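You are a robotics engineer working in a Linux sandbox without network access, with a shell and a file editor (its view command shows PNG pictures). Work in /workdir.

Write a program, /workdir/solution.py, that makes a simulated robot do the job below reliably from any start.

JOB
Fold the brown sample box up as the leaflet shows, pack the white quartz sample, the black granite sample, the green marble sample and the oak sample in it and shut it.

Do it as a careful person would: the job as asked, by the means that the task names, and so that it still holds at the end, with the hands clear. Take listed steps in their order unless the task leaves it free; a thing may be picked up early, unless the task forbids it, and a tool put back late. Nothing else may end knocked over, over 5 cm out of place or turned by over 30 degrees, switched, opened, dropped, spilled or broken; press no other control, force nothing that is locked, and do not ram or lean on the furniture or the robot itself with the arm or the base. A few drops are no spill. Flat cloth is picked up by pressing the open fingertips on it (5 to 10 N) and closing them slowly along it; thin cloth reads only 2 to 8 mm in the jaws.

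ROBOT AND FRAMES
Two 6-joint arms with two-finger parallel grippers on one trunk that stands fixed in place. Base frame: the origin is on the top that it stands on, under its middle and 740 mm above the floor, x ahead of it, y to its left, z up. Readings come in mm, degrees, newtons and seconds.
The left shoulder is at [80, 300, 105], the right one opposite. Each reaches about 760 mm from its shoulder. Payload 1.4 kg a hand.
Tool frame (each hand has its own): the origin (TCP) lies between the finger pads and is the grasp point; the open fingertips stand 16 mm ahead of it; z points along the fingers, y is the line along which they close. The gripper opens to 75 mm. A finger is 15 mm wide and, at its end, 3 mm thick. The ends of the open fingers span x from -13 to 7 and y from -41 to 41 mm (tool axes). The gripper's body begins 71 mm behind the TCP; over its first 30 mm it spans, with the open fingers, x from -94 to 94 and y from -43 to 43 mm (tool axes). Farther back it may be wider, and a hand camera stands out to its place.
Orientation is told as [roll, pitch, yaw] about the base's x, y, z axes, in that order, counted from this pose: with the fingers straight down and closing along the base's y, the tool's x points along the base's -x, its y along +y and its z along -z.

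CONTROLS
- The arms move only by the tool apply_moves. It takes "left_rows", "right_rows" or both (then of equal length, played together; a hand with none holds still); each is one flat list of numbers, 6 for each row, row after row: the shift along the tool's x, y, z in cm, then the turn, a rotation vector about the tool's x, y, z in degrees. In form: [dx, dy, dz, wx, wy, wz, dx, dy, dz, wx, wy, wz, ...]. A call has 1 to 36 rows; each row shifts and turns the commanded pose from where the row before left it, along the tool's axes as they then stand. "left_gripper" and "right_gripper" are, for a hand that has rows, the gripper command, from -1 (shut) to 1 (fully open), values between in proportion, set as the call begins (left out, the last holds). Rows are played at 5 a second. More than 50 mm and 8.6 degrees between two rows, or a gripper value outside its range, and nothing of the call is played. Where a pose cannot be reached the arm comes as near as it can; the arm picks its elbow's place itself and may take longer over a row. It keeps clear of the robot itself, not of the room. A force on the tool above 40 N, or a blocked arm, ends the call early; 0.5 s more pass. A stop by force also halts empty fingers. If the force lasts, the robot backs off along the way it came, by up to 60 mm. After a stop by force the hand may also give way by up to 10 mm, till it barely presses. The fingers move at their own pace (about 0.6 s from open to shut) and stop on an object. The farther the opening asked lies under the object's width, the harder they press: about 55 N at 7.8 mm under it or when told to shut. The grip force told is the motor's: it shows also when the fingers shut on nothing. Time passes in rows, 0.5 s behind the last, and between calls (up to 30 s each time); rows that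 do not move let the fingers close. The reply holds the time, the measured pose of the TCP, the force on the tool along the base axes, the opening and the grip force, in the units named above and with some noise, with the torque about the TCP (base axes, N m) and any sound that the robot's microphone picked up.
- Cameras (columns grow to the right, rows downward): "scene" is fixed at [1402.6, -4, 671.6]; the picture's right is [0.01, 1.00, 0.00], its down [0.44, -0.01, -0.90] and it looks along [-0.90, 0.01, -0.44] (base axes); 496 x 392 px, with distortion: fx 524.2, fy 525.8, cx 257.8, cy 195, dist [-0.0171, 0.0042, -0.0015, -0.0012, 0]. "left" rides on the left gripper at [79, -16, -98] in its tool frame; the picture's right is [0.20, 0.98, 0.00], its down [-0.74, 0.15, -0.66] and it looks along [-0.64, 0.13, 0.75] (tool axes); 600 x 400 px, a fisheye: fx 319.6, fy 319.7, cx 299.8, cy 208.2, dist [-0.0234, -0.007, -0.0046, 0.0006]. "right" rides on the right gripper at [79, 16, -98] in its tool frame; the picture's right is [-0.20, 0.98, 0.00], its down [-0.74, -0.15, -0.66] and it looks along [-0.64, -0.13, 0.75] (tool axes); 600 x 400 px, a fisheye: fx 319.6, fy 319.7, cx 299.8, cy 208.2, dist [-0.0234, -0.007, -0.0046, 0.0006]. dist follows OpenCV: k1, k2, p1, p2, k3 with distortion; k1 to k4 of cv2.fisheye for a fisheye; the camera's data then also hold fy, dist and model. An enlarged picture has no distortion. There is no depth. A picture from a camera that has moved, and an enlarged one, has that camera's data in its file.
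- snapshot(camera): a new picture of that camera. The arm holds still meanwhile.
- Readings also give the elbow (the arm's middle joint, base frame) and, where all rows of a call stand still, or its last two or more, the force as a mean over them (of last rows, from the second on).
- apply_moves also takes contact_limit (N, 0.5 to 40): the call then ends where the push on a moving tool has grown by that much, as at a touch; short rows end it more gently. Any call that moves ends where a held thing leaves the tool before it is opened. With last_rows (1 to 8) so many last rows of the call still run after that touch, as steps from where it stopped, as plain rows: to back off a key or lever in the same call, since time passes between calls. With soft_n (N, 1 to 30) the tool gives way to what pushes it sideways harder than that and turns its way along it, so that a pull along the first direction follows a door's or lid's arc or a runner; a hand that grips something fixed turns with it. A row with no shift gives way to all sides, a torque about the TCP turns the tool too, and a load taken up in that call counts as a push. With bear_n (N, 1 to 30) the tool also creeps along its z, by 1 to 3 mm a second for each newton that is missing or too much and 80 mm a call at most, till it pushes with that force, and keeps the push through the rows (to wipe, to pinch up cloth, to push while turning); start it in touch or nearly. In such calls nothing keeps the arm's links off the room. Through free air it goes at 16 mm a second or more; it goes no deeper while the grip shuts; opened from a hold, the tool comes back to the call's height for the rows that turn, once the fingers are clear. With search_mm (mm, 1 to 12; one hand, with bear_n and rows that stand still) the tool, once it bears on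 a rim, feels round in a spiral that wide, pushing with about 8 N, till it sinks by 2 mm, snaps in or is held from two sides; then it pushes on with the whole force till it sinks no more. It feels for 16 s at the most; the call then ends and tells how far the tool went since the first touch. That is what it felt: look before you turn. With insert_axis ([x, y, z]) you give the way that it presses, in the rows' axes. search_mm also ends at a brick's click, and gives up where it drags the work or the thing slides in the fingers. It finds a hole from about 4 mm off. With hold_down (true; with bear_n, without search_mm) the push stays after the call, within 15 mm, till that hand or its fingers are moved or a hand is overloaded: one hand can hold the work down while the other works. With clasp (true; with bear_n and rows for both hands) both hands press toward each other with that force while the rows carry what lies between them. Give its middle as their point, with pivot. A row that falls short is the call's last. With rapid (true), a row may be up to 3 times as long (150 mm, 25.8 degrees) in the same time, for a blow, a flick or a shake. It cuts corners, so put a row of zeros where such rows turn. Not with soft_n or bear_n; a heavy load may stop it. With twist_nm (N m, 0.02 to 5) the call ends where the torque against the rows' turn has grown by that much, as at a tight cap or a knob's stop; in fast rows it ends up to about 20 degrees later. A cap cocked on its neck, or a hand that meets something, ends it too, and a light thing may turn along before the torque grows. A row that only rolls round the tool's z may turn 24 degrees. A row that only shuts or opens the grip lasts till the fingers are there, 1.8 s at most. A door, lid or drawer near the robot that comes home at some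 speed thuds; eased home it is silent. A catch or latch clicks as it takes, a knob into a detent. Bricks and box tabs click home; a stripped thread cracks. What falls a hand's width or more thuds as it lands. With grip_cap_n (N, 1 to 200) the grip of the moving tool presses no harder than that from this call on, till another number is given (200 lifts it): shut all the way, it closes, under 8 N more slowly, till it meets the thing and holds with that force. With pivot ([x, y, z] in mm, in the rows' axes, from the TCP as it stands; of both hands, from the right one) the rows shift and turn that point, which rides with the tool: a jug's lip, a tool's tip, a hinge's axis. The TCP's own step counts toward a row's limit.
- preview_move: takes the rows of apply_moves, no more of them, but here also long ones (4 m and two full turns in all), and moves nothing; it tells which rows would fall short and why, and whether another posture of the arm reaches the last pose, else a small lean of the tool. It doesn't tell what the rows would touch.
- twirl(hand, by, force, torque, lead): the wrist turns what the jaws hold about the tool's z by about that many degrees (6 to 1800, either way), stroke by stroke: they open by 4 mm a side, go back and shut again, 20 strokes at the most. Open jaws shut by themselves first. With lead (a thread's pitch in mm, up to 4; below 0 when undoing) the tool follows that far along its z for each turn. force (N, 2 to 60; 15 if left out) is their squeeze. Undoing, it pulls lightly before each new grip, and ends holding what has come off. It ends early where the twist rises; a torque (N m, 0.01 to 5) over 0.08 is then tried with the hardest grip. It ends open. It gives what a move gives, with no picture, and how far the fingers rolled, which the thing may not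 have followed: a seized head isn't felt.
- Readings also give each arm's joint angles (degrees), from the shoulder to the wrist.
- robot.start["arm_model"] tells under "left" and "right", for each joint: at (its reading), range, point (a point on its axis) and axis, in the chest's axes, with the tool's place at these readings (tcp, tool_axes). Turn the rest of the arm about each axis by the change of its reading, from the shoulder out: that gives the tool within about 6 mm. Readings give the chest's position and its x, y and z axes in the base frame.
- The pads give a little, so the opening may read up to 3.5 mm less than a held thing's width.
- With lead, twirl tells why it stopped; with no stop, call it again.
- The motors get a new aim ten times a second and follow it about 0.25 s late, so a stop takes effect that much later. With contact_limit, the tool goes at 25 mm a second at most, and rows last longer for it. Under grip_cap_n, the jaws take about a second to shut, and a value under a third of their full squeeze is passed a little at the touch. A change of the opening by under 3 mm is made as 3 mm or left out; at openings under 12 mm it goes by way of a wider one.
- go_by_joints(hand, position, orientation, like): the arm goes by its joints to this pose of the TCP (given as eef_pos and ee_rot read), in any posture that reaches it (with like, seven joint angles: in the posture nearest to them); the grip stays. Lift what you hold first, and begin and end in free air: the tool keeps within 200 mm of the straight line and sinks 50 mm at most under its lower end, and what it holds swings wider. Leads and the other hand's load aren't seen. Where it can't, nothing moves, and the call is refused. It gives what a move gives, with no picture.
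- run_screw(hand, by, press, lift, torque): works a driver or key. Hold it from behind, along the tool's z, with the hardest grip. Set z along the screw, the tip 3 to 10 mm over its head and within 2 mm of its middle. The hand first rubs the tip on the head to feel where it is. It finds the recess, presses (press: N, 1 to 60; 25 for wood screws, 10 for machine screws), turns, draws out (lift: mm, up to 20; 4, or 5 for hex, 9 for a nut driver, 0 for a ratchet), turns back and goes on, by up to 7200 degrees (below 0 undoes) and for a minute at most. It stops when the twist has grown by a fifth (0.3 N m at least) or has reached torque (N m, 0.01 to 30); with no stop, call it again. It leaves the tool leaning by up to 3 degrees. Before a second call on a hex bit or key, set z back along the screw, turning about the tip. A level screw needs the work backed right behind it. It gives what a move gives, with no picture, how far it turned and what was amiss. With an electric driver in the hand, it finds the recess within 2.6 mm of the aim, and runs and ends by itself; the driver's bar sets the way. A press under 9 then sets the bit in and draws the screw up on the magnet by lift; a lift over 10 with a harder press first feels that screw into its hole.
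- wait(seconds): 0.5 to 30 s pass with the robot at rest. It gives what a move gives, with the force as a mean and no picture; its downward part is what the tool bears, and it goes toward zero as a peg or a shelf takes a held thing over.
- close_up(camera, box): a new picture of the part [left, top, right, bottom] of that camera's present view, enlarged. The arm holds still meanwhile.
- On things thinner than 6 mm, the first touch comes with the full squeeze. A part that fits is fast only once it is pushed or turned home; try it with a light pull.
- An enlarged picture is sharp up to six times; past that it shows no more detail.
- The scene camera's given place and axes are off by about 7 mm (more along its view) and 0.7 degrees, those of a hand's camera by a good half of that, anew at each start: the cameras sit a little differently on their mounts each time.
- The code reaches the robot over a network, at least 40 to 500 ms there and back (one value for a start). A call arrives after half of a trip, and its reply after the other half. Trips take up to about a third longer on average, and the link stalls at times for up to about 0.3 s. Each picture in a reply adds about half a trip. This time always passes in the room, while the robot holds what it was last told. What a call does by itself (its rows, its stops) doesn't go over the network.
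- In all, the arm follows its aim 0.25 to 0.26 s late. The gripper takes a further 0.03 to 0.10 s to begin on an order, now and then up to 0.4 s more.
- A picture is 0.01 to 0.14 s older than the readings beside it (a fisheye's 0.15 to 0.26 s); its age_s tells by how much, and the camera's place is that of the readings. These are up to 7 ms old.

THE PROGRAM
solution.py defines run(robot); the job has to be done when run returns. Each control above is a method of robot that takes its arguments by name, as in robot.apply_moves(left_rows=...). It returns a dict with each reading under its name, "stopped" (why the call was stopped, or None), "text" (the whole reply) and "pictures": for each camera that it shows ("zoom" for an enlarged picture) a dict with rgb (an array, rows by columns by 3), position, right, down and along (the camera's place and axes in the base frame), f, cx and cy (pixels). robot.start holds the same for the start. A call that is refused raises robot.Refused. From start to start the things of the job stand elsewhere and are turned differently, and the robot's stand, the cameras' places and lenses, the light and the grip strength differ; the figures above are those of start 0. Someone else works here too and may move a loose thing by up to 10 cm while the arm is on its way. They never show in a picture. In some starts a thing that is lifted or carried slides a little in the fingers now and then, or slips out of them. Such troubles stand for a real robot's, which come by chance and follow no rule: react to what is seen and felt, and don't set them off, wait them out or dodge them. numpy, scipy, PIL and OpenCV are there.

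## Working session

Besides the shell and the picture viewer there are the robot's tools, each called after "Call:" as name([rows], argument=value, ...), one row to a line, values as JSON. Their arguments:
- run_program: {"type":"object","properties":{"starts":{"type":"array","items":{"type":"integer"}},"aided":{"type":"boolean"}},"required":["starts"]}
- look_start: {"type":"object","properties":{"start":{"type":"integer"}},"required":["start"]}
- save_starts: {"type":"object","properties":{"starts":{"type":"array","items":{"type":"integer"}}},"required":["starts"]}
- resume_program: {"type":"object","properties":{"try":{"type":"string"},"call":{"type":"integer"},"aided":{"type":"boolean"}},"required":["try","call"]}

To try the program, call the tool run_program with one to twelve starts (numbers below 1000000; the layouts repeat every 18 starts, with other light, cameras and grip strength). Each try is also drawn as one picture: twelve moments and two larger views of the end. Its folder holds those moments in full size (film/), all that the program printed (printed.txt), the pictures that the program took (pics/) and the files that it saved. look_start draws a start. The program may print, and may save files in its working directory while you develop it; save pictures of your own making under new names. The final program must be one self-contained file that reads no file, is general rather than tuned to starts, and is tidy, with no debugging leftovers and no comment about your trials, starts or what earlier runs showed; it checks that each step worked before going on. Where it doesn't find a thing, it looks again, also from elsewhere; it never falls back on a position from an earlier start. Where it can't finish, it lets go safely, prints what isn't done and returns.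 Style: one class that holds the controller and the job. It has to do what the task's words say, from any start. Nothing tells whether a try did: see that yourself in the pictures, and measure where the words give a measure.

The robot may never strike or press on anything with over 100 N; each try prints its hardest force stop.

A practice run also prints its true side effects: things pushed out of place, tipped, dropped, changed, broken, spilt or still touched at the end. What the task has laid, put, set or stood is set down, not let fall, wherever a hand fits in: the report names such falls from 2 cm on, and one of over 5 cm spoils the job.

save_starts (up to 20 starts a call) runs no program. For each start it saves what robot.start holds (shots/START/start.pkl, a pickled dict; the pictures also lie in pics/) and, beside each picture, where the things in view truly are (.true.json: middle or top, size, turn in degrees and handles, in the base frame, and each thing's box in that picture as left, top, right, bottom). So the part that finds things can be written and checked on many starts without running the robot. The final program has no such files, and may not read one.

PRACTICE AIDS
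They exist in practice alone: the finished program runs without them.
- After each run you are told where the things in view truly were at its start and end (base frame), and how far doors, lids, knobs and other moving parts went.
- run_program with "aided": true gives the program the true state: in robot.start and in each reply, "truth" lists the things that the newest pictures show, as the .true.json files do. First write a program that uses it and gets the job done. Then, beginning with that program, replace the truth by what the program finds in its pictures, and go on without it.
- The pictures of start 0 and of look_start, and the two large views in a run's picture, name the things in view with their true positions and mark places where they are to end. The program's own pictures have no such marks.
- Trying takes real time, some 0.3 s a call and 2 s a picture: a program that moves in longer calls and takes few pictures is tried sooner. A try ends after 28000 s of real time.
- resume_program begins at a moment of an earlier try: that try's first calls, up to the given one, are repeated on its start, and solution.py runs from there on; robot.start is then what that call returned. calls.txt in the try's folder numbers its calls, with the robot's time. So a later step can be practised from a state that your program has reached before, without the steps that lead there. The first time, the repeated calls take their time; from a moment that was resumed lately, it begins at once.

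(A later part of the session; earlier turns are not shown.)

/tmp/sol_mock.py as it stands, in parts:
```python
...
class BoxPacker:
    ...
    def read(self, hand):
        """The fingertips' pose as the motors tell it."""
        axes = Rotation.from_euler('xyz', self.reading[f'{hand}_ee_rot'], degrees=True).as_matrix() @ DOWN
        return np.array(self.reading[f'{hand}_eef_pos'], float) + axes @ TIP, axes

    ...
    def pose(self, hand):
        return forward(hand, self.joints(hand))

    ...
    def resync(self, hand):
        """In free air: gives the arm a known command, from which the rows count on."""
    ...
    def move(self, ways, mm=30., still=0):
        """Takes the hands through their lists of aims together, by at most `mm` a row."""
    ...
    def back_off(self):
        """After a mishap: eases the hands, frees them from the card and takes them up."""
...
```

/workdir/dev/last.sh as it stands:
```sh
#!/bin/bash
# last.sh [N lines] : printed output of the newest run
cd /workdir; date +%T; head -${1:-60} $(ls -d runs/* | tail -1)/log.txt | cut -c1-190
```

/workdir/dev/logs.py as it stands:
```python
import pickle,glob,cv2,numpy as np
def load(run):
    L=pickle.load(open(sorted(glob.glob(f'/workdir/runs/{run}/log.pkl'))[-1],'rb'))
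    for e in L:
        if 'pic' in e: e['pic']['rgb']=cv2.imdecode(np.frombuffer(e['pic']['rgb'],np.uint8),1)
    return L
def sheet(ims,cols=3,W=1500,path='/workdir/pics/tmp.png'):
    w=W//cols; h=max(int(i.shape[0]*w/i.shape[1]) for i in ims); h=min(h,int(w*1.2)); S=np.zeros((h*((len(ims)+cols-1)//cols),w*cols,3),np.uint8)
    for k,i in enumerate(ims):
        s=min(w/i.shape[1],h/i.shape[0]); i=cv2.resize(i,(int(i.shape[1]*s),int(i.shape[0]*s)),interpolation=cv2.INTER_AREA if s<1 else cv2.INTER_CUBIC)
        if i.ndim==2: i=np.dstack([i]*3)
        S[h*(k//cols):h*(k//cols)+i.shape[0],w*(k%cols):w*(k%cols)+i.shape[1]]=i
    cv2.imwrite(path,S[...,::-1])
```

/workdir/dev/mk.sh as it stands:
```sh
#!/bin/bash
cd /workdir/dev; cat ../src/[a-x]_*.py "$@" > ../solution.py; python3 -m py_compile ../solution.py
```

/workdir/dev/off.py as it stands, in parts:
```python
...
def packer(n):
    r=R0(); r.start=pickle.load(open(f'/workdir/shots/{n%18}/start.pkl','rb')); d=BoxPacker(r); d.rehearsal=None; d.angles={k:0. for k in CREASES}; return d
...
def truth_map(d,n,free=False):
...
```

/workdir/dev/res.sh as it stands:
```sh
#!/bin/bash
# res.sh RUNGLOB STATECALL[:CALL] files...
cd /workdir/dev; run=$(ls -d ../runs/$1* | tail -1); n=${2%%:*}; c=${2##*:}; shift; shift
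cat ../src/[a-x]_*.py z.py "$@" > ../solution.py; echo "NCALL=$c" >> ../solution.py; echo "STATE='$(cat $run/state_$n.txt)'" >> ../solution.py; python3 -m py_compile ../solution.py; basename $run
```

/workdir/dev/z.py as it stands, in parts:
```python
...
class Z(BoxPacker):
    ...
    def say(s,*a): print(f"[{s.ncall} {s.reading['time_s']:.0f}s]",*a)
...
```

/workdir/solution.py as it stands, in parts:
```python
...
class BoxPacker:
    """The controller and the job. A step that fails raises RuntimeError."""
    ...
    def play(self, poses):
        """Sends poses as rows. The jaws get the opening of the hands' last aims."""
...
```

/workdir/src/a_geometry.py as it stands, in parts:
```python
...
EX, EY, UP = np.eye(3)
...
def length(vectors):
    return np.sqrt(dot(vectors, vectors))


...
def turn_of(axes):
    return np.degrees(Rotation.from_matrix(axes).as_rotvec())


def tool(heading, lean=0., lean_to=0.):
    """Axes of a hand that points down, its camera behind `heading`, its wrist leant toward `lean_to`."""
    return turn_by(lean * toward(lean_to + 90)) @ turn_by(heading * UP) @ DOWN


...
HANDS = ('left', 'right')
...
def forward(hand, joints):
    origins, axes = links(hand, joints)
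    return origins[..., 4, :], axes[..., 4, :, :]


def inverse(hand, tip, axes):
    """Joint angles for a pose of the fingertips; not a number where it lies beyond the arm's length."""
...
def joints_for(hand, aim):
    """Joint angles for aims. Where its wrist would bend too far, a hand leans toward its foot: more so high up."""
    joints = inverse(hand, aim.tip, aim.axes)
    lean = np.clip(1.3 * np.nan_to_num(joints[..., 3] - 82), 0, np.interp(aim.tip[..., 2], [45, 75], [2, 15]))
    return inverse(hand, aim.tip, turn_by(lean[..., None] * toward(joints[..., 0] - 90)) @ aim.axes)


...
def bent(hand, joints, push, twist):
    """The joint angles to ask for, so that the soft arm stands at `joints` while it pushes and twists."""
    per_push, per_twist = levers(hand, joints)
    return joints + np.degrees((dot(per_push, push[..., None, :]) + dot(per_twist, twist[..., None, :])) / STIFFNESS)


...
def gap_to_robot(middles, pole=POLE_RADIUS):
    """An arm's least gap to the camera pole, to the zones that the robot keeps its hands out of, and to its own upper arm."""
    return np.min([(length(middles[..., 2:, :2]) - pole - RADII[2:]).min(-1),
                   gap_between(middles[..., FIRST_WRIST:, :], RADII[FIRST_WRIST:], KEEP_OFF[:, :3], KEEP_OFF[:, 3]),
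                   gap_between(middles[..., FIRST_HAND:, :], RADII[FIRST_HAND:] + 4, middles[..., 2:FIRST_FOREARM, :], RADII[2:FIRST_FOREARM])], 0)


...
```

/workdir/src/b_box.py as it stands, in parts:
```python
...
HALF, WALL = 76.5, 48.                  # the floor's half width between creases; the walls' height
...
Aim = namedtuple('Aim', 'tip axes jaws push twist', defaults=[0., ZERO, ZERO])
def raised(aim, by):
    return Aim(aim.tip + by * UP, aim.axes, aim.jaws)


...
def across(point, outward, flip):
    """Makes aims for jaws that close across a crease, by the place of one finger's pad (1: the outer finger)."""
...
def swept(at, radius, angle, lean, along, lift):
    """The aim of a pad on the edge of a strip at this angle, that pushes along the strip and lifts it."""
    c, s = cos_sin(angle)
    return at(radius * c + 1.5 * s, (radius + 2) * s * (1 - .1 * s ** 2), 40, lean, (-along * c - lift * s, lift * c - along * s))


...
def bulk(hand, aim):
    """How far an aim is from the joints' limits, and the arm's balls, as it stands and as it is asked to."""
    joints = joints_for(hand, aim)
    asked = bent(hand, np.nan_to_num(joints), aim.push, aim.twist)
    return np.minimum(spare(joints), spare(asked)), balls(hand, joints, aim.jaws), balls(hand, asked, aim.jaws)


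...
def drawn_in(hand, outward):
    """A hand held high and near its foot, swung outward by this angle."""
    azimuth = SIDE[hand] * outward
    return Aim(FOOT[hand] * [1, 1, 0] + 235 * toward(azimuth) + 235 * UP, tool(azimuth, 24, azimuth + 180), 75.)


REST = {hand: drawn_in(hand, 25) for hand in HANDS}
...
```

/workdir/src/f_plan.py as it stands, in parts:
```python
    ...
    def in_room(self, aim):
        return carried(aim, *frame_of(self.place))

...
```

Call:
run_program(starts=[36], aided=true)

```text
start 36: the program ran to its end; ended at 112 s after 100 calls; force stops 0; side effects: none; picture: runs/089_start36/film.png
truly, at the start (base frame, mm): brown sample box middle [181.0, -24.0, 2.0], turned 44.0 degrees; white quartz sample middle [527.0, 187.0, 14.0], turned -154.0 degrees; brown sample box inside top [179.0, -23.0, 3.0], turned 44.0 degrees; black granite sample middle [410.0, 230.0, 14.0], turned -154.0 degrees; green marble sample middle [458.0, 147.0, 14.0], turned -146.0 degrees; oak sample middle [479.0, 270.0, 14.0], turned -153.0 degrees; blue sample tray middle [469.0, 209.0, 6.0], turned -150.0 degrees; brown sample box inner wall middle [288.0, -136.0, 2.0], turned to 0.0 degrees (shut 90.0, open 0.0); brown sample box wall top middle [269.0, -116.0, 2.0], turned to -0.0 degrees (shut 90.0, open 0.0); brown sample box front wall middle [250.0, -97.0, 2.0], turned to -0.0 degrees (shut 90.0, open 0.0); white laundry tray middle [368.0, 325.0, -157.0], turned 45.0 degrees; brown sample box left front ear middle [179.0, -167.0, 2.0], turned to -0.0 degrees (shut 90.0, open 0.0); brown sample box right back ear middle [183.0, 118.0, 2.0], turned to 0.0 degrees (shut 90.0, open 0.0); brown sample box right front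 ear middle [324.0, -28.0, 2.0], turned to -0.0 degrees (shut 90.0, open 0.0); brown sample box right side middle [253.0, 46.0, 2.0], turned to -0.0 degrees (shut 90.0, open 0.0); brown sample box right lid wing middle [107.0, 182.0, 2.0], turned to 0.0 degrees (shut 90.0, open 0.0)
truly, at the end (base frame, mm): brown sample box middle [181.0, -24.0, 2.0], turned 44.0 degrees; white quartz sample middle [527.0, 187.0, 14.0], turned -154.0 degrees; brown sample box inside top [179.0, -23.0, 3.0], turned 44.0 degrees; black granite sample middle [410.0, 230.0, 14.0], turned -154.0 degrees; green marble sample middle [458.0, 147.0, 14.0], turned -146.0 degrees; oak sample middle [479.0, 270.0, 14.0], turned -153.0 degrees; brown sample box inner wall middle [288.0, -136.0, 2.0], turned to 0.0 degrees (shut 90.0, open 0.0); brown sample box left front ear middle [179.0, -167.0, 2.0], turned to -0.0 degrees (shut 90.0, open 0.0); blue sample tray middle [469.0, 209.0, 6.0], turned -150.0 degrees; brown sample box wall top middle [269.0, -116.0, 2.0], turned to -0.0 degrees (shut 90.0, open 0.0); brown sample box front wall middle [250.0, -97.0, 2.0], turned to -0.0 degrees (shut 90.0, open 0.0); brown sample box right front ear middle [324.0, -28.0, 2.0], turned to -0.0 degrees (shut 90.0, open 0.0); brown sample box left side middle [108.0, -94.0, 2.0], turned to -0.0 degrees (shut 90.0, open 0.0); brown sample box right back ear middle [183.0, 118.0, 2.0], turned to 0.0 degrees (shut 90.0, open 0.0); brown sample box right side middle [253.0, 46.0, 2.0], turned to -0.0 degrees (shut 90.0, open 0.0); brown sample box right lid wing middle [107.0, 182.0, 2.0], turned to 0.0 degrees (shut 90.0, open 0.0)
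truly, parts that move: brown sample box inner wall turns from 90 (shut) to 0 (open) degrees: 0 at the start, 0 to 0 on the way, 0 at the end; brown sample box wall top turns from 90 (shut) to 0 (open) degrees: -0 at the start, -0 to -0 on the way, -0 at the end; brown sample box front wall turns from 90 (shut) to 0 (open) degrees: -0 at the start, -0 to -0 on the way, -0 at the end; brown sample box left front ear turns from 90 (shut) to 0 (open) degrees: -0 at the start, -0 to -0 on the way, -0 at the end; brown sample box right back ear turns from 90 (shut) to 0 (open) degrees: 0 at the start, 0 to 0 on the way, 0 at the end; brown sample box right front ear turns from 90 (shut) to 0 (open) degrees: -0 at the start, -0 to -0 on the way, -0 at the end; brown sample box right side turns from 90 (shut) to 0 (open) degrees: -0 at the start, -0 to -0 on the way, -0 at the end; brown sample box right lid wing turns from 90 (shut) to 0 (open) degrees: 0 at the start, 0 to 0 on the way, 0 at the end
END {} start
```

```bash
cd /workdir; dev/last.sh 30 | cut -c1-220
```

```text
11:13:06
[4 5s] CASE (330, -300, 0) (0, 0, -1)
[10 11s] ["right hand out of reach, approached as far as the arm can: row 1 (row 1: the arm would meet the robot's body; short by 4.0 mm and 1.0 degrees)"]
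[10 11s] stop at 18 [ 0.   3.2  4.4 12.9  0.  -0. ]
[10 11s] last 16 [ 0.1  1.4  2.4  6.6  0.5 -0. ] 54.023786258518136 10.337665735984883 [5.6, -0.3, 6.0]
[12 13s] ["right hand out of reach, approached as far as the arm can: row 1 (row 1: the arm would meet the robot's body; short by 12.0 mm and 0.0 degrees)"]
[18 22s] CASE (330, -300, 0) (0, 0, -1)
[33 34s] last 36 [ 1.1  3.2  1.6 -8.5  6.9  3.2] 47.84202523426359 8.489081004536681 [-1.1, -7.6, 17.5]
[39 45s] CASE (330, -300, 0) (0.5, 0, -1)
[54 58s] last 36 [-0.2  0.   0.2 -0.1  0.1  0.1] 1.3676550171883917 0.26619191413404764 [-4.2, -0.4, -0.6]
[60 68s] CASE (480, -300, 0) (0, 0, -1)
[75 81s] last 36 [-0.1  0.4  0.   0.2  0.2 -0. ] 3.1805079554667324 0.6823484450184905 [-1.6, 0.3, 0.0]
[81 93s] CASE (330, -300, 0) (0, -0.5, -1)
[96 105s] last 36 [-0.1  0.5  0.1  0.  -0.4  0.2] 2.932552445029416 0.7004631516588951 [-1.1, 0.6, 1.7]
[99 112s] END cpu 1
```

```bash
cd /workdir; cat > dev/e50.py <<'EOF'
VERBOSE=False
class Z(Z):
    def run(s):
        for h in HANDS: s.resync(h)
        h='left'; s.move({'right':[REST['right']]})
        for tip,axes,d in (((300,100,0),tool(-40,38,-40),(0,0,-1)),((300,100,0),tool(-40,38,50),(0,0,-1)),((300,100,0),tool(-40,5,140),(-.4,.3,-1)),((300,100,0),tool(-40,12,230),(.3,.4,-1))):
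          for step in (2,):
            a=Aim(np.array(tip,float),axes,0.)
            s.move({h:[raised(a,60)]},still=3); s.move({h:[raised(a,10),raised(a,0)]},mm=15); s.say('CASE',tip,d)
            try:
                for F in range(8,38,step):
                    want=a._replace(push=F*np.array(d,float)); q=joints_for(h,want); e=bent(h,q,want.push,want.twist)-q
                    s.move({h:[want]}); last=(F,inverse(h,*s.sent[h])-inverse(h,*s.read(h)),round(length(s.sent[h][0]-s.read(h)[0])),round(length(turn_of(s.sent[h][1].T@s.read(h)[1]))),s.reading[h+'_wrist_force'],s.pose(h)[0])
            except RuntimeError as t: s.say('stop at',F,e)
            s.say('last',*last)
            s.worker=h; s.back_off()
EOF
dev/mk.sh z.py e50.py
```

```text
(no output)
```

Call:
run_program(starts=[46], aided=true)

```text
start 46: the program ran to its end; ended at 4 s after 3 calls; force stops 0; side effects: none; picture: runs/090_start46/film.png
truly, at the start (base frame, mm): brown sample box middle [245.0, -124.0, 2.0], turned 178.0 degrees; white quartz sample middle [502.0, 89.0, 14.0], turned 172.0 degrees; brown sample box inside top [245.0, -126.0, 3.0], turned 178.0 degrees; black granite sample middle [429.0, 191.0, 14.0], turned 172.0 degrees; green marble sample middle [422.0, 95.0, 14.0], turned 180.0 degrees; oak sample middle [509.0, 185.0, 14.0], turned 173.0 degrees; brown sample box left lid wing middle [327.0, -327.0, 2.0], turned to 0.0 degrees (shut 90.0, open 0.0); brown sample box left back ear middle [341.0, -228.0, 2.0], turned to 0.0 degrees (shut 90.0, open 0.0); brown sample box lid middle [237.0, -320.0, 2.0], turned to 0.0 degrees (shut 90.0, open 0.0); blue sample tray middle [465.0, 140.0, 6.0], turned 176.0 degrees; brown sample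 box back wall middle [241.0, -225.0, 2.0], turned to -0.0 degrees (shut 90.0, open 0.0); brown sample box left side middle [345.0, -128.0, 2.0], turned to -0.0 degrees (shut 90.0, open 0.0); brown sample box lid flap middle [233.0, -411.0, 2.0], turned to 0.0 degrees (shut 90.0, open 0.0); red t-shirt middle [184.0, 425.0, 34.0], its own corners (two of the hem, then the upper outer ends) [[221.0, 431.0, 1.0], [173.0, 397.0, 1.0], [140.0, 336.0, 1.0], [189.0, 491.0, 1.0]], the middle of its top edge [157.0, 403.0, 60.0], 17% lying open; brown sample box right lid wing middle [146.0, -320.0, 2.0], turned to 0.0 degrees (shut 90.0, open 0.0); brown sample box right back ear middle [140.0, -220.0, 2.0], turned to 0.0 degrees (shut 90.0, open 0.0)
truly, at the end (base frame, mm): brown sample box middle [245.0, -124.0, 2.0], turned 178.0 degrees; white quartz sample middle [502.0, 89.0, 14.0], turned 172.0 degrees; brown sample box inside top [245.0, -126.0, 3.0], turned 178.0 degrees; black granite sample middle [429.0, 191.0, 14.0], turned 172.0 degrees; green marble sample middle [422.0, 95.0, 14.0], turned 180.0 degrees; oak sample middle [509.0, 185.0, 14.0], turned 173.0 degrees; blue sample tray middle [465.0, 140.0, 6.0], turned 176.0 degrees; brown sample box lid flap middle [233.0, -411.0, 2.0], turned to 0.0 degrees (shut 90.0, open 0.0); brown sample box lid middle [237.0, -320.0, 2.0], turned to 0.0 degrees (shut 90.0, open 0.0); brown sample box left lid wing middle [327.0, -327.0, 2.0], turned to 0.0 degrees (shut 90.0, open 0.0); red t-shirt middle [184.0, 425.0, 34.0], its own corners (two of the hem, then the upper outer ends) [[221.0, 431.0, 1.0], [173.0, 397.0, 1.0], [140.0, 336.0, 1.0], [189.0, 491.0, 1.0]], the middle of its top edge [157.0, 403.0,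 60.0], 17% lying open; brown sample box right lid wing middle [146.0, -320.0, 2.0], turned to 0.0 degrees (shut 90.0, open 0.0); brown sample box back wall middle [241.0, -225.0, 2.0], turned to -0.0 degrees (shut 90.0, open 0.0); brown sample box left back ear middle [341.0, -228.0, 2.0], turned to 0.0 degrees (shut 90.0, open 0.0); brown sample box right back ear middle [140.0, -220.0, 2.0], turned to 0.0 degrees (shut 90.0, open 0.0); brown sample box inner wall middle [251.0, 31.0, 2.0], turned to 0.0 degrees (shut 90.0, open 0.0)
truly, parts that move: brown sample box left lid wing turns from 90 (shut) to 0 (open) degrees: 0 at the start, 0 to 0 on the way, 0 at the end; brown sample box left back ear turns from 90 (shut) to 0 (open) degrees: 0 at the start, 0 to 0 on the way, 0 at the end; brown sample box lid turns from 90 (shut) to 0 (open) degrees: 0 at the start, 0 to 0 on the way, 0 at the end; brown sample box back wall turns from 90 (shut) to 0 (open) degrees: -0 at the start, -0 to -0 on the way, -0 at the end; brown sample box left side turns from 90 (shut) to 0 (open) degrees: -0 at the start, -0 to -0 on the way, -0 at the end; brown sample box lid flap turns from 90 (shut) to 0 (open) degrees: 0 at the start, 0 to 0 on the way, 0 at the end; brown sample box right lid wing turns from 90 (shut) to 0 (open) degrees: 0 at the start, 0 to 0 on the way, 0 at the end; brown sample box right back ear turns from 90 (shut) to 0 (open) degrees: 0 at the start, 0 to 0 on the way, 0 at the end
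END {} start
```

```bash
cd /workdir; dev/last.sh 30 | cut -c1-220
```

```text
11:13:55
Traceback (most recent call last):
  File "solution.py", line 1998, in run
    try: d.run()
         ~~~~~^^
  File "solution.py", line 2011, in run
    s.move({h:[raised(a,60)]},still=3); s.move({h:[raised(a,10),raised(a,0)]},mm=15); s.say('CASE',tip,d)
    ~~~~~~^^^^^^^^^^^^^^^^^^^^^^^^^^^^
  File "solution.py", line 768, in move
    raise RuntimeError(f'the {hand} hand does not reach')
RuntimeError: the left hand does not reach
[3 4s] END cpu 0
```

```bash
cd /workdir; sed -i "s/h='left'; s.move({'right':\[REST\['right'\]\]})/h='right'; s.move({'left':[drawn_in('left',50)]}); s.move({h:[Aim(np.array([380,-100,120.]),tool(40,20,220),0.)]})/; s/for tip,axes,d in .*/for tip,axes,d in (((290,90,0),tool(57,38,237),(0,0,-1)),((290,90,0),tool(57,38,190),(.3,.5,-1)),((290,90,0),tool(57,30,300),(-.4,.3,-1)),((290,90,0),tool(57,12,237),(.5,-.3,-1))):/" dev/e50.py; dev/mk.sh z.py e50.py
```

```text
(no output)
```

Call:
run_program(starts=[46], aided=true)

```text
start 46: the program ran to its end; ended at 104 s after 86 calls; force stops 2, the hardest at 42 N; side effects: none; picture: runs/091_start46/film.png
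truly, at the start (base frame, mm): brown sample box middle [245.0, -124.0, 2.0], turned 178.0 degrees; white quartz sample middle [502.0, 89.0, 14.0], turned 172.0 degrees; brown sample box inside top [245.0, -126.0, 3.0], turned 178.0 degrees; black granite sample middle [429.0, 191.0, 14.0], turned 172.0 degrees; green marble sample middle [422.0, 95.0, 14.0], turned 180.0 degrees; oak sample middle [509.0, 185.0, 14.0], turned 173.0 degrees; brown sample box left lid wing middle [327.0, -327.0, 2.0], turned to 0.0 degrees (shut 90.0, open 0.0); brown sample box left back ear middle [341.0, -228.0, 2.0], turned to 0.0 degrees (shut 90.0, open 0.0); brown sample box lid middle [237.0, -320.0, 2.0], turned to 0.0 degrees (shut 90.0, open 0.0); blue sample tray middle [465.0, 140.0, 6.0], turned 176.0 degrees; brown sample box back wall middle [241.0, -225.0, 2.0], turned to -0.0 degrees (shut 90.0, open 0.0); brown sample box left side middle [345.0, -128.0, 2.0], turned to -0.0 degrees (shut 90.0, open 0.0); brown sample box lid flap middle [233.0, -411.0, 2.0], turned to 0.0 degrees (shut 90.0, open 0.0); red t-shirt middle [184.0, 425.0, 34.0], its own corners (two of the hem, then the upper outer ends) [[221.0, 431.0, 1.0], [173.0, 397.0, 1.0], [140.0, 336.0, 1.0], [189.0, 491.0, 1.0]], the middle of its top edge [157.0, 403.0, 60.0], 17% lying open; brown sample box right lid wing middle [146.0, -320.0, 2.0], turned to 0.0 degrees (shut 90.0, open 0.0); brown sample box right back ear middle [140.0, -220.0, 2.0], turned to 0.0 degrees (shut 90.0, open 0.0)
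truly, at the end (base frame, mm): brown sample box middle [245.0, -124.0, 2.0], turned 178.0 degrees; white quartz sample middle [502.0, 89.0, 14.0], turned 172.0 degrees; brown sample box inside top [245.0, -126.0, 3.0], turned 178.0 degrees; black granite sample middle [429.0, 191.0, 14.0], turned 172.0 degrees; green marble sample middle [422.0, 95.0, 14.0], turned 180.0 degrees; oak sample middle [509.0, 185.0, 14.0], turned 173.0 degrees; brown sample box inner wall middle [251.0, 31.0, 2.0], turned to 0.0 degrees (shut 90.0, open 0.0); brown sample box wall top middle [250.0, 4.0, 2.0], turned to -0.0 degrees (shut 90.0, open 0.0); brown sample box front wall middle [249.0, -24.0, 2.0], turned to -0.0 degrees (shut 90.0, open 0.0); brown sample box left front ear middle [349.0, -26.0, 2.0], turned to -0.0 degrees (shut 90.0, open 0.0); brown sample box right front ear middle [148.0, -18.0, 2.0], turned to -0.0 degrees (shut 90.0, open 0.0); blue sample tray middle [465.0, 140.0, 6.0], turned 176.0 degrees; brown sample box left side middle [345.0, -128.0, 2.0], turned to -0.0 degrees (shut 90.0, open 0.0); red t-shirt middle [184.0, 425.0, 34.0], its own corners (two of the hem, then the upper outer ends) [[221.0, 431.0, 1.0], [173.0, 397.0, 1.0], [140.0, 336.0, 1.0], [189.0, 491.0, 1.0]], the middle of its top edge [157.0, 403.0, 60.0], 17% lying open; brown sample box right side middle [144.0, -120.0, 2.0], turned to -0.0 degrees (shut 90.0, open 0.0); brown sample box back wall middle [241.0, -225.0, 2.0], turned to -0.0 degrees (shut 90.0, open 0.0)
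truly, parts that move: brown sample box left lid wing turns from 90 (shut) to 0 (open) degrees: 0 at the start, 0 to 0 on the way, 0 at the end; brown sample box left back ear turns from 90 (shut) to 0 (open) degrees: 0 at the start, 0 to 0 on the way, 0 at the end; brown sample box lid turns from 90 (shut) to 0 (open) degrees: 0 at the start, 0 to 0 on the way, 0 at the end; brown sample box back wall turns from 90 (shut) to 0 (open) degrees: -0 at the start, -0 to -0 on the way, -0 at the end; brown sample box left side turns from 90 (shut) to 0 (open) degrees: -0 at the start, -0 to -0 on the way, -0 at the end; brown sample box lid flap turns from 90 (shut) to 0 (open) degrees: 0 at the start, 0 to 0 on the way, 0 at the end; brown sample box right lid wing turns from 90 (shut) to 0 (open) degrees: 0 at the start, 0 to 0 on the way, 0 at the end; brown sample box right back ear turns from 90 (shut) to 0 (open) degrees: 0 at the start, 0 to 0 on the way, 0 at the end
END {} start
```

```bash
cd /workdir; dev/last.sh 30 | cut -c1-220
```

```text
11:15:37
[6 12s] CASE (290, 90, 0) (0, 0, -1)
[19 25s] STOPPED stopped in row 1 (right hand): the arm was blocked (hand on something outside); the commanded pose is now the measured one
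[19 25s] stop at 32 [ 0.   9.9  7.9 23.   0.6 -0. ]
[19 25s] last 30 [-0.2  9.8  7.6 18.5 -0.1 -0. ] 194 36 [-0.5, -1.3, 32.1] [281.7  83.4  -1.1]
[25 34s] CASE (290, 90, 0) (0.3, 0.5, -1)
[40 49s] STOPPED stopped in row 1 (right hand): the force on the tool passed its limit at 42 N (the readings are from after the stop); the commanded pose is now the measured one
[40 49s] stop at 36 [ -0.1   9.4   2.4 -18.2  17.9   4.5]
[40 49s] last 34 [ -0.4   8.6   2.6 -17.2  16.7   4.9] 104 19 [-10.2, -18.6, 31.9] [287.9  93.    0.1]
[46 60s] CASE (290, 90, 0) (-0.4, 0.3, -1)
[61 74s] STOPPED stopped in row 1 (right hand): the arm was blocked (hand on something outside); the commanded pose is now the measured one
[61 74s] stop at 36 [ 5.8 11.1  6.7  2.5  0.  -0. ]
[61 74s] last 34 [ 4.7  9.8  6.5  1.4 -0.8 -0. ] 121 18 [10.0, -9.4, 31.1] [280.2  91.2  -2.7]
[67 84s] CASE (290, 90, 0) (0.5, -0.3, -1)
[82 99s] STOPPED stopped in row 1 (right hand): the force on the tool passed its limit at 42 N (the readings are from after the stop); the commanded pose is now the measured one
[82 99s] stop at 36 [ -6.8  11.2   6.8   2.9 -21.9  -4.9]
[82 99s] last 34 [ -5.9   9.9   6.1   1.9 -19.3  -5.1] 150 27 [-14.9, 11.8, 33.4] [293.7  80.1  -5.9]
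[85 104s] END cpu 0
```

```bash
cd /workdir; cat > /tmp/b10.py <<'EOF'
import sys; sys.path.insert(0,'/workdir/dev')
from off import *
d=packer(7); truth_map(d,7)
def show(h,a):
    a=d.in_room(a); q=joints_for(h,a); b=bent(h,q,a.push,a.twist); _,s,k=bulk(h,a); print(h,a.tip.round(),'q',q.round(),'d',(b-q).round(),'gap',round(float(gap_to_robot(s))),round(float(gap_to_robot(k,10))),'off',round(length(forward(h,b)[0]-a.tip)))
d.place=np.array([293,-182,25.]); at=across(-HALF*EX,-EX,1)
for a in (4,8,12): show('right',swept(at,44,a,8-a/3,11,a*.31))
EOF
python3 /tmp/b10.py; grep -h "DO fold the left" -B3 -A6 runs/087_start36/log.txt runs/087_start39/log.txt | cut -c1-150; sed -n 76,80p runs/088_start44/calls.txt | cut -c1-400
```

```text
right [ 202. -225.    6.] q [ 12. -28. 150.  52.   2.  77.] d [ -0.  -1.  -3. -16.   2.   3.] gap 26 69 off 93
right [ 202. -224.    8.] q [ 12. -27. 148.  53.   1.  77.] d [ -0.  -1.  -3. -16.   3.   3.] gap 29 76 off 95
right [ 202. -224.   11.] q [ 13. -25. 147.  55.   1.  78.] d [ -0.  -1.  -3. -17.   3.   3.] gap 32 82 off 97
[39 92s] track at 274,-90,43 err -4,-2,-0 s0.60/309 r0.47/280
[39 92s] measure True 2 s0.60/309 r0.47/281
[39 92s] inspect at 274,-90,43 err -4,-2,-0 s0.60/309 r0.47/281
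[39 92s] DO fold the left side up  right (1,) room 11 hold 25,0,2 z-44,-44,-79 up-0,-62
[42 99s] track at 274,-90,43 err -1,-4,-1 s0.60/311 l0.34/170
[45 108s] track at 274,-90,43 err -2,-3,-1 r0.39/117
[50 116s] STOPPED stopped in row 2 (right hand): the arm was blocked; the commanded pose is now the measured one
[50 116s] FAIL stopped in row 2 (right hand): the arm was blocked; the commanded pose is now the measured one
[59 128s] track at 274,-87,43 err -3,-4,-1 s0.59/312 r0.49/279
[59 128s] measure True 2 s0.60/312 r0.49/280
--
[29 83s] found at 250,-185,131 err 3,1,0 l0.46/268 l0.42/181 r0.42/218 r0.39/205 s0.56/252
[29 83s] mount [-3.1  3.1  1.1] [3.  0.2 2.2] offs [ 0.5  0.8 -0.1 -0.2 -1.2  1.6] [-0.7  0.2 -0.2 -0.6  1.4  0.4] [ 5.6  4.   2.   0.4 -0.4 -0.1]
[29 83s] white quartz 441,2,39 e11,1 black granite 561,-12,42 e6,-1 green marble 497,58,45 e10,1 oak 505,-68,45 e7,-1
[29 83s] DO fold the left side up  right (1,) room 29 hold 25,0,2 z-62,0,-79 up-0,-62
[32 90s] track at 250,-185,131 err 4,1,0 s0.56/246 l0.35/139
[33 96s] STOPPED stopped in row 11 (left hand): the arm was blocked; the commanded pose is now the measured one
[33 96s] FAIL stopped in row 11 (left hand): the arm was blocked; the commanded pose is now the measured one
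[40 106s] track at 247,-179,132 err 5,0,-0 s0.55/242 l0.46/250
[40 106s] measure True 2 s0.55/242 l0.47/249
[40 106s] inspect at 247,-179,132 err 4,0,-0 s0.55/242 l0.47/249
76 168.8 s apply_moves
77 170.4 s apply_moves
78 171.9 s apply_moves
79 173.1 s apply_moves
80 175.4 s apply_moves
```

```bash
cd /workdir; cat >> dev/z.py <<'EOF'
def _play(s,poses):
    before={h:inverse(h,*s.read(h)) for h in poses}; sent={h:inverse(h,*s.sent[h]) for h in poses}
    try: BoxPacker.play(s,poses)
    except RuntimeError as t:
        m=re.search(r'row (\d+) \((\w+) hand\): the arm was blocked',str(t))
        if m and m[2] in poses:
            h,k=m[2],int(m[1]); now=inverse(h,*s.read(h)); s.say('BLOCK before',before[h],'err',sent[h]-before[h],'after',now-before[h],'force',s.reading[h+'_wrist_force'],'of',len(poses[h]))
            for i in range(max(0,k-3),min(k+1,len(poses[h]))): s.say('  row',i+1,inverse(h,*poses[h][i])-now,round(length(poses[h][i][0]-s.read(h)[0])))
        raise
Z.play=_play
EOF
dev/res.sh 083_start44 57 e49.py; echo "STEPS=1" >> solution.py
```

```text
083_start44
```

Call:
resume_program(try="083_start44", call=57, aided=true)

```text
start 44: the program ran to its end; ended at 209 s after 50 calls; force stops 0; side effects: none; picture: runs/092_start44/film.png
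truly, at the start (base frame, mm): brown sample box middle [280.0, -238.0, 2.0], turned 28.0 degrees; white quartz sample middle [465.0, 1.0, 14.0], turned 139.0 degrees; brown sample box inside top [279.0, -236.0, 3.0], turned 28.0 degrees; black granite sample middle [460.0, 126.0, 14.0], turned 139.0 degrees; green marble sample middle [402.0, 50.0, 14.0], turned 147.0 degrees; oak sample middle [524.0, 77.0, 14.0], turned 140.0 degrees; brown sample box right front ear middle [416.0, -282.0, 2.0], turned to -0.0 degrees (shut 90.0, open 0.0); brown sample box front wall middle [326.0, -327.0, 2.0], turned to -0.0 degrees (shut 90.0, open 0.0); brown sample box wall top middle [339.0, -351.0, 2.0], turned to -0.0 degrees (shut 90.0, open 0.0); brown sample box inner wall middle [352.0, -375.0, 2.0], turned to 0.0 degrees (shut 90.0, open 0.0); brown sample box right side middle [369.0, -191.0, 2.0], turned to -0.0 degrees (shut 90.0, open 0.0); brown sample box left front ear middle [238.0, -375.0, 2.0], turned to -0.0 degrees (shut 90.0, open 0.0); brown sample box left side middle [191.0, -284.0, 2.0], turned to -0.0 degrees (shut 90.0, open 0.0); brown sample box right back ear middle [323.0, -103.0, 2.0], turned to 0.0 degrees (shut 90.0, open 0.0); brown sample box back wall middle [233.0, -148.0, 2.0], turned to -0.0 degrees (shut 90.0, open 0.0); red t-shirt middle [184.0, 425.0, 34.0], its own corners (two of the hem, then the upper outer ends) [[221.0, 431.0, 1.0], [173.0, 397.0, 1.0], [140.0, 336.0, 1.0], [189.0, 491.0, 1.0]], the middle of its top edge [157.0, 403.0, 60.0], 17% lying open
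truly, at the end (base frame, mm): brown sample box middle [291.0, -177.0, 2.0], turned 25.0 degrees; white quartz sample middle [465.0, 1.0, 14.0], turned 139.0 degrees; brown sample box inside top [290.0, -176.0, 3.0], turned 25.0 degrees; black granite sample middle [460.0, 126.0, 14.0], turned 139.0 degrees; green marble sample middle [402.0, 50.0, 14.0], turned 147.0 degrees; oak sample middle [524.0, 77.0, 14.0], turned 140.0 degrees; brown sample box left side middle [200.0, -220.0, 2.0], turned to 0.3 degrees (shut 90.0, open 0.0); brown sample box left front ear middle [244.0, -313.0, 2.0], turned to 0.1 degrees (shut 90.0, open 0.0); brown sample box left back ear middle [157.0, -130.0, 2.0], turned to 0.1 degrees (shut 90.0, open 0.0); brown sample box front wall middle [334.0, -268.0, 2.0], turned to 0.1 degrees (shut 90.0, open 0.0); brown sample box wall top middle [346.0, -293.0, 2.0], turned to 0.0 degrees (shut 90.0, open 0.0); brown sample box back wall middle [247.0, -86.0, 2.0], turned to -0.0 degrees (shut 90.0, open 0.0); brown sample box inner wall middle [357.0, -317.0, 2.0], turned to 0.0 degrees (shut 90.0, open 0.0); red t-shirt middle [184.0, 425.0, 34.0], its own corners (two of the hem, then the upper outer ends) [[221.0, 431.0, 1.0], [173.0, 397.0, 1.0], [140.0, 336.0, 1.0], [189.0, 491.0, 1.0]], the middle of its top edge [157.0, 403.0, 60.0], 17% lying open; brown sample box right side middle [381.0, -134.0, 2.0], turned to 0.5 degrees (shut 90.0, open 0.0); brown sample box left lid wing middle [123.0, -36.0, 2.0], turned to 0.4 degrees (shut 90.0, open 0.0)
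truly, parts that move: brown sample box right front ear turns from 90 (shut) to 0 (open) degrees: -0 at the start, -0 to 0.4 on the way, 0.4 at the end; brown sample box front wall turns from 90 (shut) to 0 (open) degrees: -0 at the start, -0 to 0.2 on the way, 0.1 at the end; brown sample box wall top turns from 90 (shut) to 0 (open) degrees: -0 at the start, -0 to -0 on the way, 0 at the end; brown sample box inner wall turns from 90 (shut) to 0 (open) degrees: 0 at the start, 0 to 0 on the way, 0 at the end; brown sample box right side turns from 90 (shut) to 0 (open) degrees: -0 at the start, -0 to 0.5 on the way, 0.5 at the end; brown sample box left front ear turns from 90 (shut) to 0 (open) degrees: -0 at the start, -0 to 0.1 on the way, 0.1 at the end; brown sample box left side turns from 90 (shut) to 0 (open) degrees: -0 at the start, -0.7 to 9.3 on the way, 0.3 at the end; brown sample box right back ear turns from 90 (shut) to 0 (open) degrees: 0 at the start, 0 to 0.2 on the way, 0.2 at the end
END {'fold the left side up': 1} after fold the left side up
```

```bash
cd /workdir; dev/last.sh 30 | grep -A6 STOPPED | cut -c1-220; dev/res.sh 083_start39 29 e49.py; echo "STEPS=1" >> solution.py
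```

```text
[98 194s] STOPPED stopped in row 1 (right hand): the arm was blocked; the commanded pose is now the measured one
[98 194s] BLOCK before [ 13.  -20.2 145.   55.8  -0.5  76.3] err [  0.1  -1.   -3.  -15.2   2.5   3. ] after [ 0.5  1.5 -1.6  4.7 -1.2 -0.3] force [0.7, 1.1, 0.6] of 1
[98 194s]   row 1 [  0.   -1.1  -3.  -18.7   3.6   3.7] 108
Trying to fold the left side up: stopped in row 1 (right hand): the arm was blocked; the commanded pose is now the measured one.
[107 208s] track at 291,-177,25 err 3,3,1 s0.56/300 r0.46/298
[107 208s] measure True 2 s0.56/300 r0.46/298 LS 0
[107 208s] inspect at 291,-177,25 err 3,3,1 s0.56/300 r0.46/298 LS 0/0
083_start39
```

Call:
resume_program(try="083_start39", call=29, aided=true)

```text
start 39: the program ran to its end; ended at 110 s after 11 calls; force stops 0; side effects: none; picture: runs/093_start39/film.png
truly, at the start (base frame, mm): brown sample box middle [250.0, -185.0, 2.0], turned 131.0 degrees; white quartz sample middle [430.0, 1.0, 14.0], turned 41.0 degrees; brown sample box inside top [248.0, -186.0, 3.0], turned 131.0 degrees; black granite sample middle [555.0, -11.0, 14.0], turned 41.0 degrees; green marble sample middle [487.0, 57.0, 14.0], turned 49.0 degrees; oak sample middle [498.0, -67.0, 14.0], turned 42.0 degrees; brown sample box left side middle [316.0, -260.0, 2.0], turned to -0.0 degrees (shut 90.0, open 0.0); brown sample box left front ear middle [393.0, -193.0, 2.0], turned to -0.0 degrees (shut 90.0, open 0.0); brown sample box left back ear middle [241.0, -326.0, 2.0], turned to 0.0 degrees (shut 90.0, open 0.0); brown sample box front wall middle [325.0, -118.0, 2.0], turned to -0.0 degrees (shut 90.0, open 0.0); brown sample box wall top middle [346.0, -100.0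, 2.0], turned to -0.0 degrees (shut 90.0, open 0.0); brown sample box inner wall middle [366.0, -82.0, 2.0], turned to 0.0 degrees (shut 90.0, open 0.0); brown sample box back wall middle [174.0, -251.0, 2.0], turned to -0.0 degrees (shut 90.0, open 0.0); red t-shirt middle [184.0, 425.0, 34.0], its own corners (two of the hem, then the upper outer ends) [[221.0, 431.0, 1.0], [173.0, 397.0, 1.0], [140.0, 336.0, 1.0], [189.0, 491.0, 1.0]], the middle of its top edge [157.0, 403.0, 60.0], 17% lying open; brown sample box left lid wing middle [159.0, -384.0, 2.0], turned to 0.0 degrees (shut 90.0, open 0.0); brown sample box right front ear middle [260.0, -41.0, 2.0], turned to -0.0 degrees (shut 90.0, open 0.0)
truly, at the end (base frame, mm): brown sample box middle [246.0, -179.0, 2.0], turned 132.0 degrees; white quartz sample middle [430.0, 1.0, 14.0], turned 41.0 degrees; brown sample box inside top [245.0, -180.0, 3.0], turned 132.0 degrees; black granite sample middle [555.0, -11.0, 14.0], turned 41.0 degrees; green marble sample middle [487.0, 57.0, 14.0], turned 49.0 degrees; oak sample middle [498.0, -67.0, 14.0], turned 42.0 degrees; brown sample box left side middle [314.0, -254.0, 2.0], turned to 0.0 degrees (shut 90.0, open 0.0); brown sample box front wall middle [321.0, -111.0, 2.0], turned to 0.0 degrees (shut 90.0, open 0.0); brown sample box left front ear middle [390.0, -185.0, 2.0], turned to -0.0 degrees (shut 90.0, open 0.0); brown sample box wall top middle [341.0, -93.0, 2.0], turned to -0.0 degrees (shut 90.0, open 0.0); brown sample box back wall middle [171.0, -246.0, 2.0], turned to 0.0 degrees (shut 90.0, open 0.0); brown sample box left back ear middle [239.0, -321.0, 2.0], turned to 0.1 degrees (shut 90.0, open 0.0); brown sample box inner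 wall middle [362.0, -75.0, 2.0], turned to -0.0 degrees (shut 90.0, open 0.0); brown sample box right back ear middle [105.0, -171.0, 2.0], turned to 0.0 degrees (shut 90.0, open 0.0); brown sample box lid middle [100.0, -310.0, 2.0], turned to -0.0 degrees (shut 90.0, open 0.0); brown sample box left lid wing middle [159.0, -379.0, 2.0], turned to -0.0 degrees (shut 90.0, open 0.0)
truly, parts that move: brown sample box left side turns from 90 (shut) to 0 (open) degrees: -0 at the start, -0 to -0 on the way, 0 at the end; brown sample box left front ear turns from 90 (shut) to 0 (open) degrees: -0 at the start, -0 to -0 on the way, -0 at the end; brown sample box left back ear turns from 90 (shut) to 0 (open) degrees: 0 at the start, 0 to 0.1 on the way, 0.1 at the end; brown sample box front wall turns from 90 (shut) to 0 (open) degrees: -0 at the start, -0 to -0 on the way, 0 at the end; brown sample box wall top turns from 90 (shut) to 0 (open) degrees: -0 at the start, -0 to -0 on the way, -0 at the end; brown sample box inner wall turns from 90 (shut) to 0 (open) degrees: 0 at the start, 0 to 0 on the way, -0 at the end; brown sample box back wall turns from 90 (shut) to 0 (open) degrees: -0 at the start, -0 to -0 on the way, 0 at the end; brown sample box left lid wing turns from 90 (shut) to 0 (open) degrees: 0 at the start, 0 to 0 on the way, -0 at the end
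END {'fold the left side up': 1} after fold the left side up
```

```bash
cd /workdir; dev/last.sh 30 | grep -A6 STOPPED | cut -c1-220
```

```text
[33 98s] STOPPED stopped in row 11 (left hand): the arm was blocked; the commanded pose is now the measured one
[33 98s] BLOCK before [ -69.7   14.7  102.5   25.8   13.6 -107.9] err [-0.2  0.1  0.4 -0.1  0.3 -0.3] after [ -0.2   8.4  11.6 -22.    0.   -0.7] force [0.1, 0.6, 0.5] of 11
[33 98s]   row 9 [-0.   3.2  2.3 10.6  0.1  1.6] 91
[33 98s]   row 10 [-0.   4.2  3.1 13.5  0.1  2. ] 117
[33 98s]   row 11 [-0.   5.2  3.8 16.4  0.1  2.5] 143
Trying to fold the left side up: stopped in row 11 (left hand): the arm was blocked; the commanded pose is now the measured one.
[40 108s] track at 246,-179,132 err 4,1,-0 s0.54/241 l0.45/180
```

```bash
cd /workdir; cat > dev/e50.py <<'EOF'
VERBOSE=False
class Z(Z):
    def run(s):
        for h in HANDS: s.resync(h)
        h='right'; s.move({'left':[drawn_in('left',50)]}); s.move({h:[Aim(np.array([380,-100,120.]),tool(40,20,220),0.)]})
        for tip,axes,d,step,still in (((290,90,0),tool(-40,45,237),(0,0,-1),1,0),((290,90,0),tool(-40,45,237),(0,0,-1),1,3),((290,90,0),tool(57,38,237),(0,0,-1),2,3),((290,90,0),tool(57,12,237),(.5,-.3,-1),2,3),((290,90,0),tool(-40,30,237),(0,0,-1),2,0)):
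            a=Aim(np.array(tip,float),axes,0.)
            s.move({h:[raised(a,60)]},still=3); s.move({h:[raised(a,10),raised(a,0)]},mm=15); s.say('CASE',tip,d)
            try:
                for F in range(8,31,step):
                    want=a._replace(push=F*np.array(d,float)); q=joints_for(h,want); e=bent(h,q,want.push,want.twist)-q
                    s.move({h:[want]},still=still); last=(F,inverse(h,*s.sent[h])-inverse(h,*s.read(h)),round(length(s.sent[h][0]-s.read(h)[0])),round(length(turn_of(s.sent[h][1].T@s.read(h)[1]))),s.reading[h+'_wrist_force'],s.reading[h+'_ft_torque'])
            except RuntimeError as t: s.say('stop at',F,e)
            s.say('last',*last)
            s.worker=h; s.back_off()
EOF
dev/mk.sh z.py e50.py
```

```text
(no output)
```

Call:
run_program(starts=[46], aided=true)

```text
start 46: the program ran to its end; ended at 32 s after 22 calls; force stops 1, the hardest at 40 N; side effects: none; picture: runs/094_start46/film.png
truly, at the start (base frame, mm): brown sample box middle [245.0, -124.0, 2.0], turned 178.0 degrees; white quartz sample middle [502.0, 89.0, 14.0], turned 172.0 degrees; brown sample box inside top [245.0, -126.0, 3.0], turned 178.0 degrees; black granite sample middle [429.0, 191.0, 14.0], turned 172.0 degrees; green marble sample middle [422.0, 95.0, 14.0], turned 180.0 degrees; oak sample middle [509.0, 185.0, 14.0], turned 173.0 degrees; brown sample box left lid wing middle [327.0, -327.0, 2.0], turned to 0.0 degrees (shut 90.0, open 0.0); brown sample box left back ear middle [341.0, -228.0, 2.0], turned to 0.0 degrees (shut 90.0, open 0.0); brown sample box lid middle [237.0, -320.0, 2.0], turned to 0.0 degrees (shut 90.0, open 0.0); blue sample tray middle [465.0, 140.0, 6.0], turned 176.0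 degrees; brown sample box back wall middle [241.0, -225.0, 2.0], turned to -0.0 degrees (shut 90.0, open 0.0); brown sample box left side middle [345.0, -128.0, 2.0], turned to -0.0 degrees (shut 90.0, open 0.0); brown sample box lid flap middle [233.0, -411.0, 2.0], turned to 0.0 degrees (shut 90.0, open 0.0); red t-shirt middle [184.0, 425.0, 34.0], its own corners (two of the hem, then the upper outer ends) [[221.0, 431.0, 1.0], [173.0, 397.0, 1.0], [140.0, 336.0, 1.0], [189.0, 491.0, 1.0]], the middle of its top edge [157.0, 403.0, 60.0], 17% lying open; brown sample box right lid wing middle [146.0, -320.0, 2.0], turned to 0.0 degrees (shut 90.0, open 0.0); brown sample box right back ear middle [140.0, -220.0, 2.0], turned to 0.0 degrees (shut 90.0, open 0.0)
truly, at the end (base frame, mm): brown sample box middle [245.0, -124.0, 2.0], turned 178.0 degrees; white quartz sample middle [502.0, 89.0, 14.0], turned 172.0 degrees; brown sample box inside top [245.0, -126.0, 3.0], turned 178.0 degrees; black granite sample middle [429.0, 191.0, 14.0], turned 172.0 degrees; green marble sample middle [422.0, 95.0, 14.0], turned 180.0 degrees; oak sample middle [509.0, 185.0, 14.0], turned 173.0 degrees; brown sample box inner wall middle [251.0, 31.0, 2.0], turned to 0.0 degrees (shut 90.0, open 0.0); brown sample box wall top middle [250.0, 4.0, 2.0], turned to -0.0 degrees (shut 90.0, open 0.0); brown sample box front wall middle [249.0, -24.0, 2.0], turned to -0.0 degrees (shut 90.0, open 0.0); brown sample box left front ear middle [349.0, -26.0, 2.0], turned to -0.0 degrees (shut 90.0, open 0.0); brown sample box right front ear middle [148.0, -18.0, 2.0], turned to -0.0 degrees (shut 90.0, open 0.0); blue sample tray middle [465.0, 140.0, 6.0], turned 176.0 degrees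; brown sample box left side middle [345.0, -128.0, 2.0], turned to -0.0 degrees (shut 90.0, open 0.0); red t-shirt middle [184.0, 425.0, 34.0], its own corners (two of the hem, then the upper outer ends) [[221.0, 431.0, 1.0], [173.0, 397.0, 1.0], [140.0, 336.0, 1.0], [189.0, 491.0, 1.0]], the middle of its top edge [157.0, 403.0, 60.0], 17% lying open; brown sample box right side middle [144.0, -120.0, 2.0], turned to -0.0 degrees (shut 90.0, open 0.0); brown sample box back wall middle [241.0, -225.0, 2.0], turned to -0.0 degrees (shut 90.0, open 0.0)
truly, parts that move: brown sample box left lid wing turns from 90 (shut) to 0 (open) degrees: 0 at the start, 0 to 0 on the way, 0 at the end; brown sample box left back ear turns from 90 (shut) to 0 (open) degrees: 0 at the start, 0 to 0 on the way, 0 at the end; brown sample box lid turns from 90 (shut) to 0 (open) degrees: 0 at the start, 0 to 0 on the way, 0 at the end; brown sample box back wall turns from 90 (shut) to 0 (open) degrees: -0 at the start, -0 to -0 on the way, -0 at the end; brown sample box left side turns from 90 (shut) to 0 (open) degrees: -0 at the start, -0 to -0 on the way, -0 at the end; brown sample box lid flap turns from 90 (shut) to 0 (open) degrees: 0 at the start, 0 to 0 on the way, 0 at the end; brown sample box right lid wing turns from 90 (shut) to 0 (open) degrees: 0 at the start, 0 to 0 on the way, 0 at the end; brown sample box right back ear turns from 90 (shut) to 0 (open) degrees: 0 at the start, 0 to 0 on the way, 0 at the end
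END {} start
```

```bash
cd /workdir; dev/last.sh 50 | grep -v "  row" | cut -c1-220
```

```text
11:20:57
[6 12s] CASE (290, 90, 0) (0, 0, -1)
[16 22s] STOPPED stopped in row 1 (right hand): the arm was blocked (hand on something outside); the commanded pose is now the measured one
[16 22s] BLOCK before [ 53.   15.2 134.  -13.7   3.5  94. ] err [ 0.2  5.7  3.8 15.8 -4.  -2.4] after [ 0.2 -0.5 -0.5 -2.9  0.6  0.5] force [-0.4, -1.3, 2.8] of 1
[16 22s] stop at 17 [ 0.   5.2  4.4 17.7 -3.4 -2.8]
[16 22s] last 16 [ 0.2  5.7  3.8 15.8 -4.  -2.4] 141 26 [-1.5, -2.6, 20.3] [-0.02, -0.17, -0.11]
[22 32s] STOPPED stopped in row 5 (right hand): the force on the tool passed its limit at 40 N (the readings are from after the stop); the commanded pose is now the measured one
Traceback (most recent call last):
  File "solution.py", line 1998, in run
    try: d.run()
         ~~~~~^^
  File "solution.py", line 2020, in run
    s.move({h:[raised(a,60)]},still=3); s.move({h:[raised(a,10),raised(a,0)]},mm=15); s.say('CASE',tip,d)
                                        ~~~~~~^^^^^^^^^^^^^^^^^^^^^^^^^^^^^^^^^^^^^^
  File "solution.py", line 771, in move
    self.play(poses)
    ~~~~~~~~~^^^^^^^
  File "solution.py", line 2005, in _play
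    try: BoxPacker.play(s,poses)
         ~~~~~~~~~~~~~~^^^^^^^^^
  File "solution.py", line 800, in play
    raise RuntimeError(trouble)
RuntimeError: stopped in row 5 (right hand): the force on the tool passed its limit at 40 N (the readings are from after the stop); the commanded pose is now the measured one
[22 32s] END cpu 0
```

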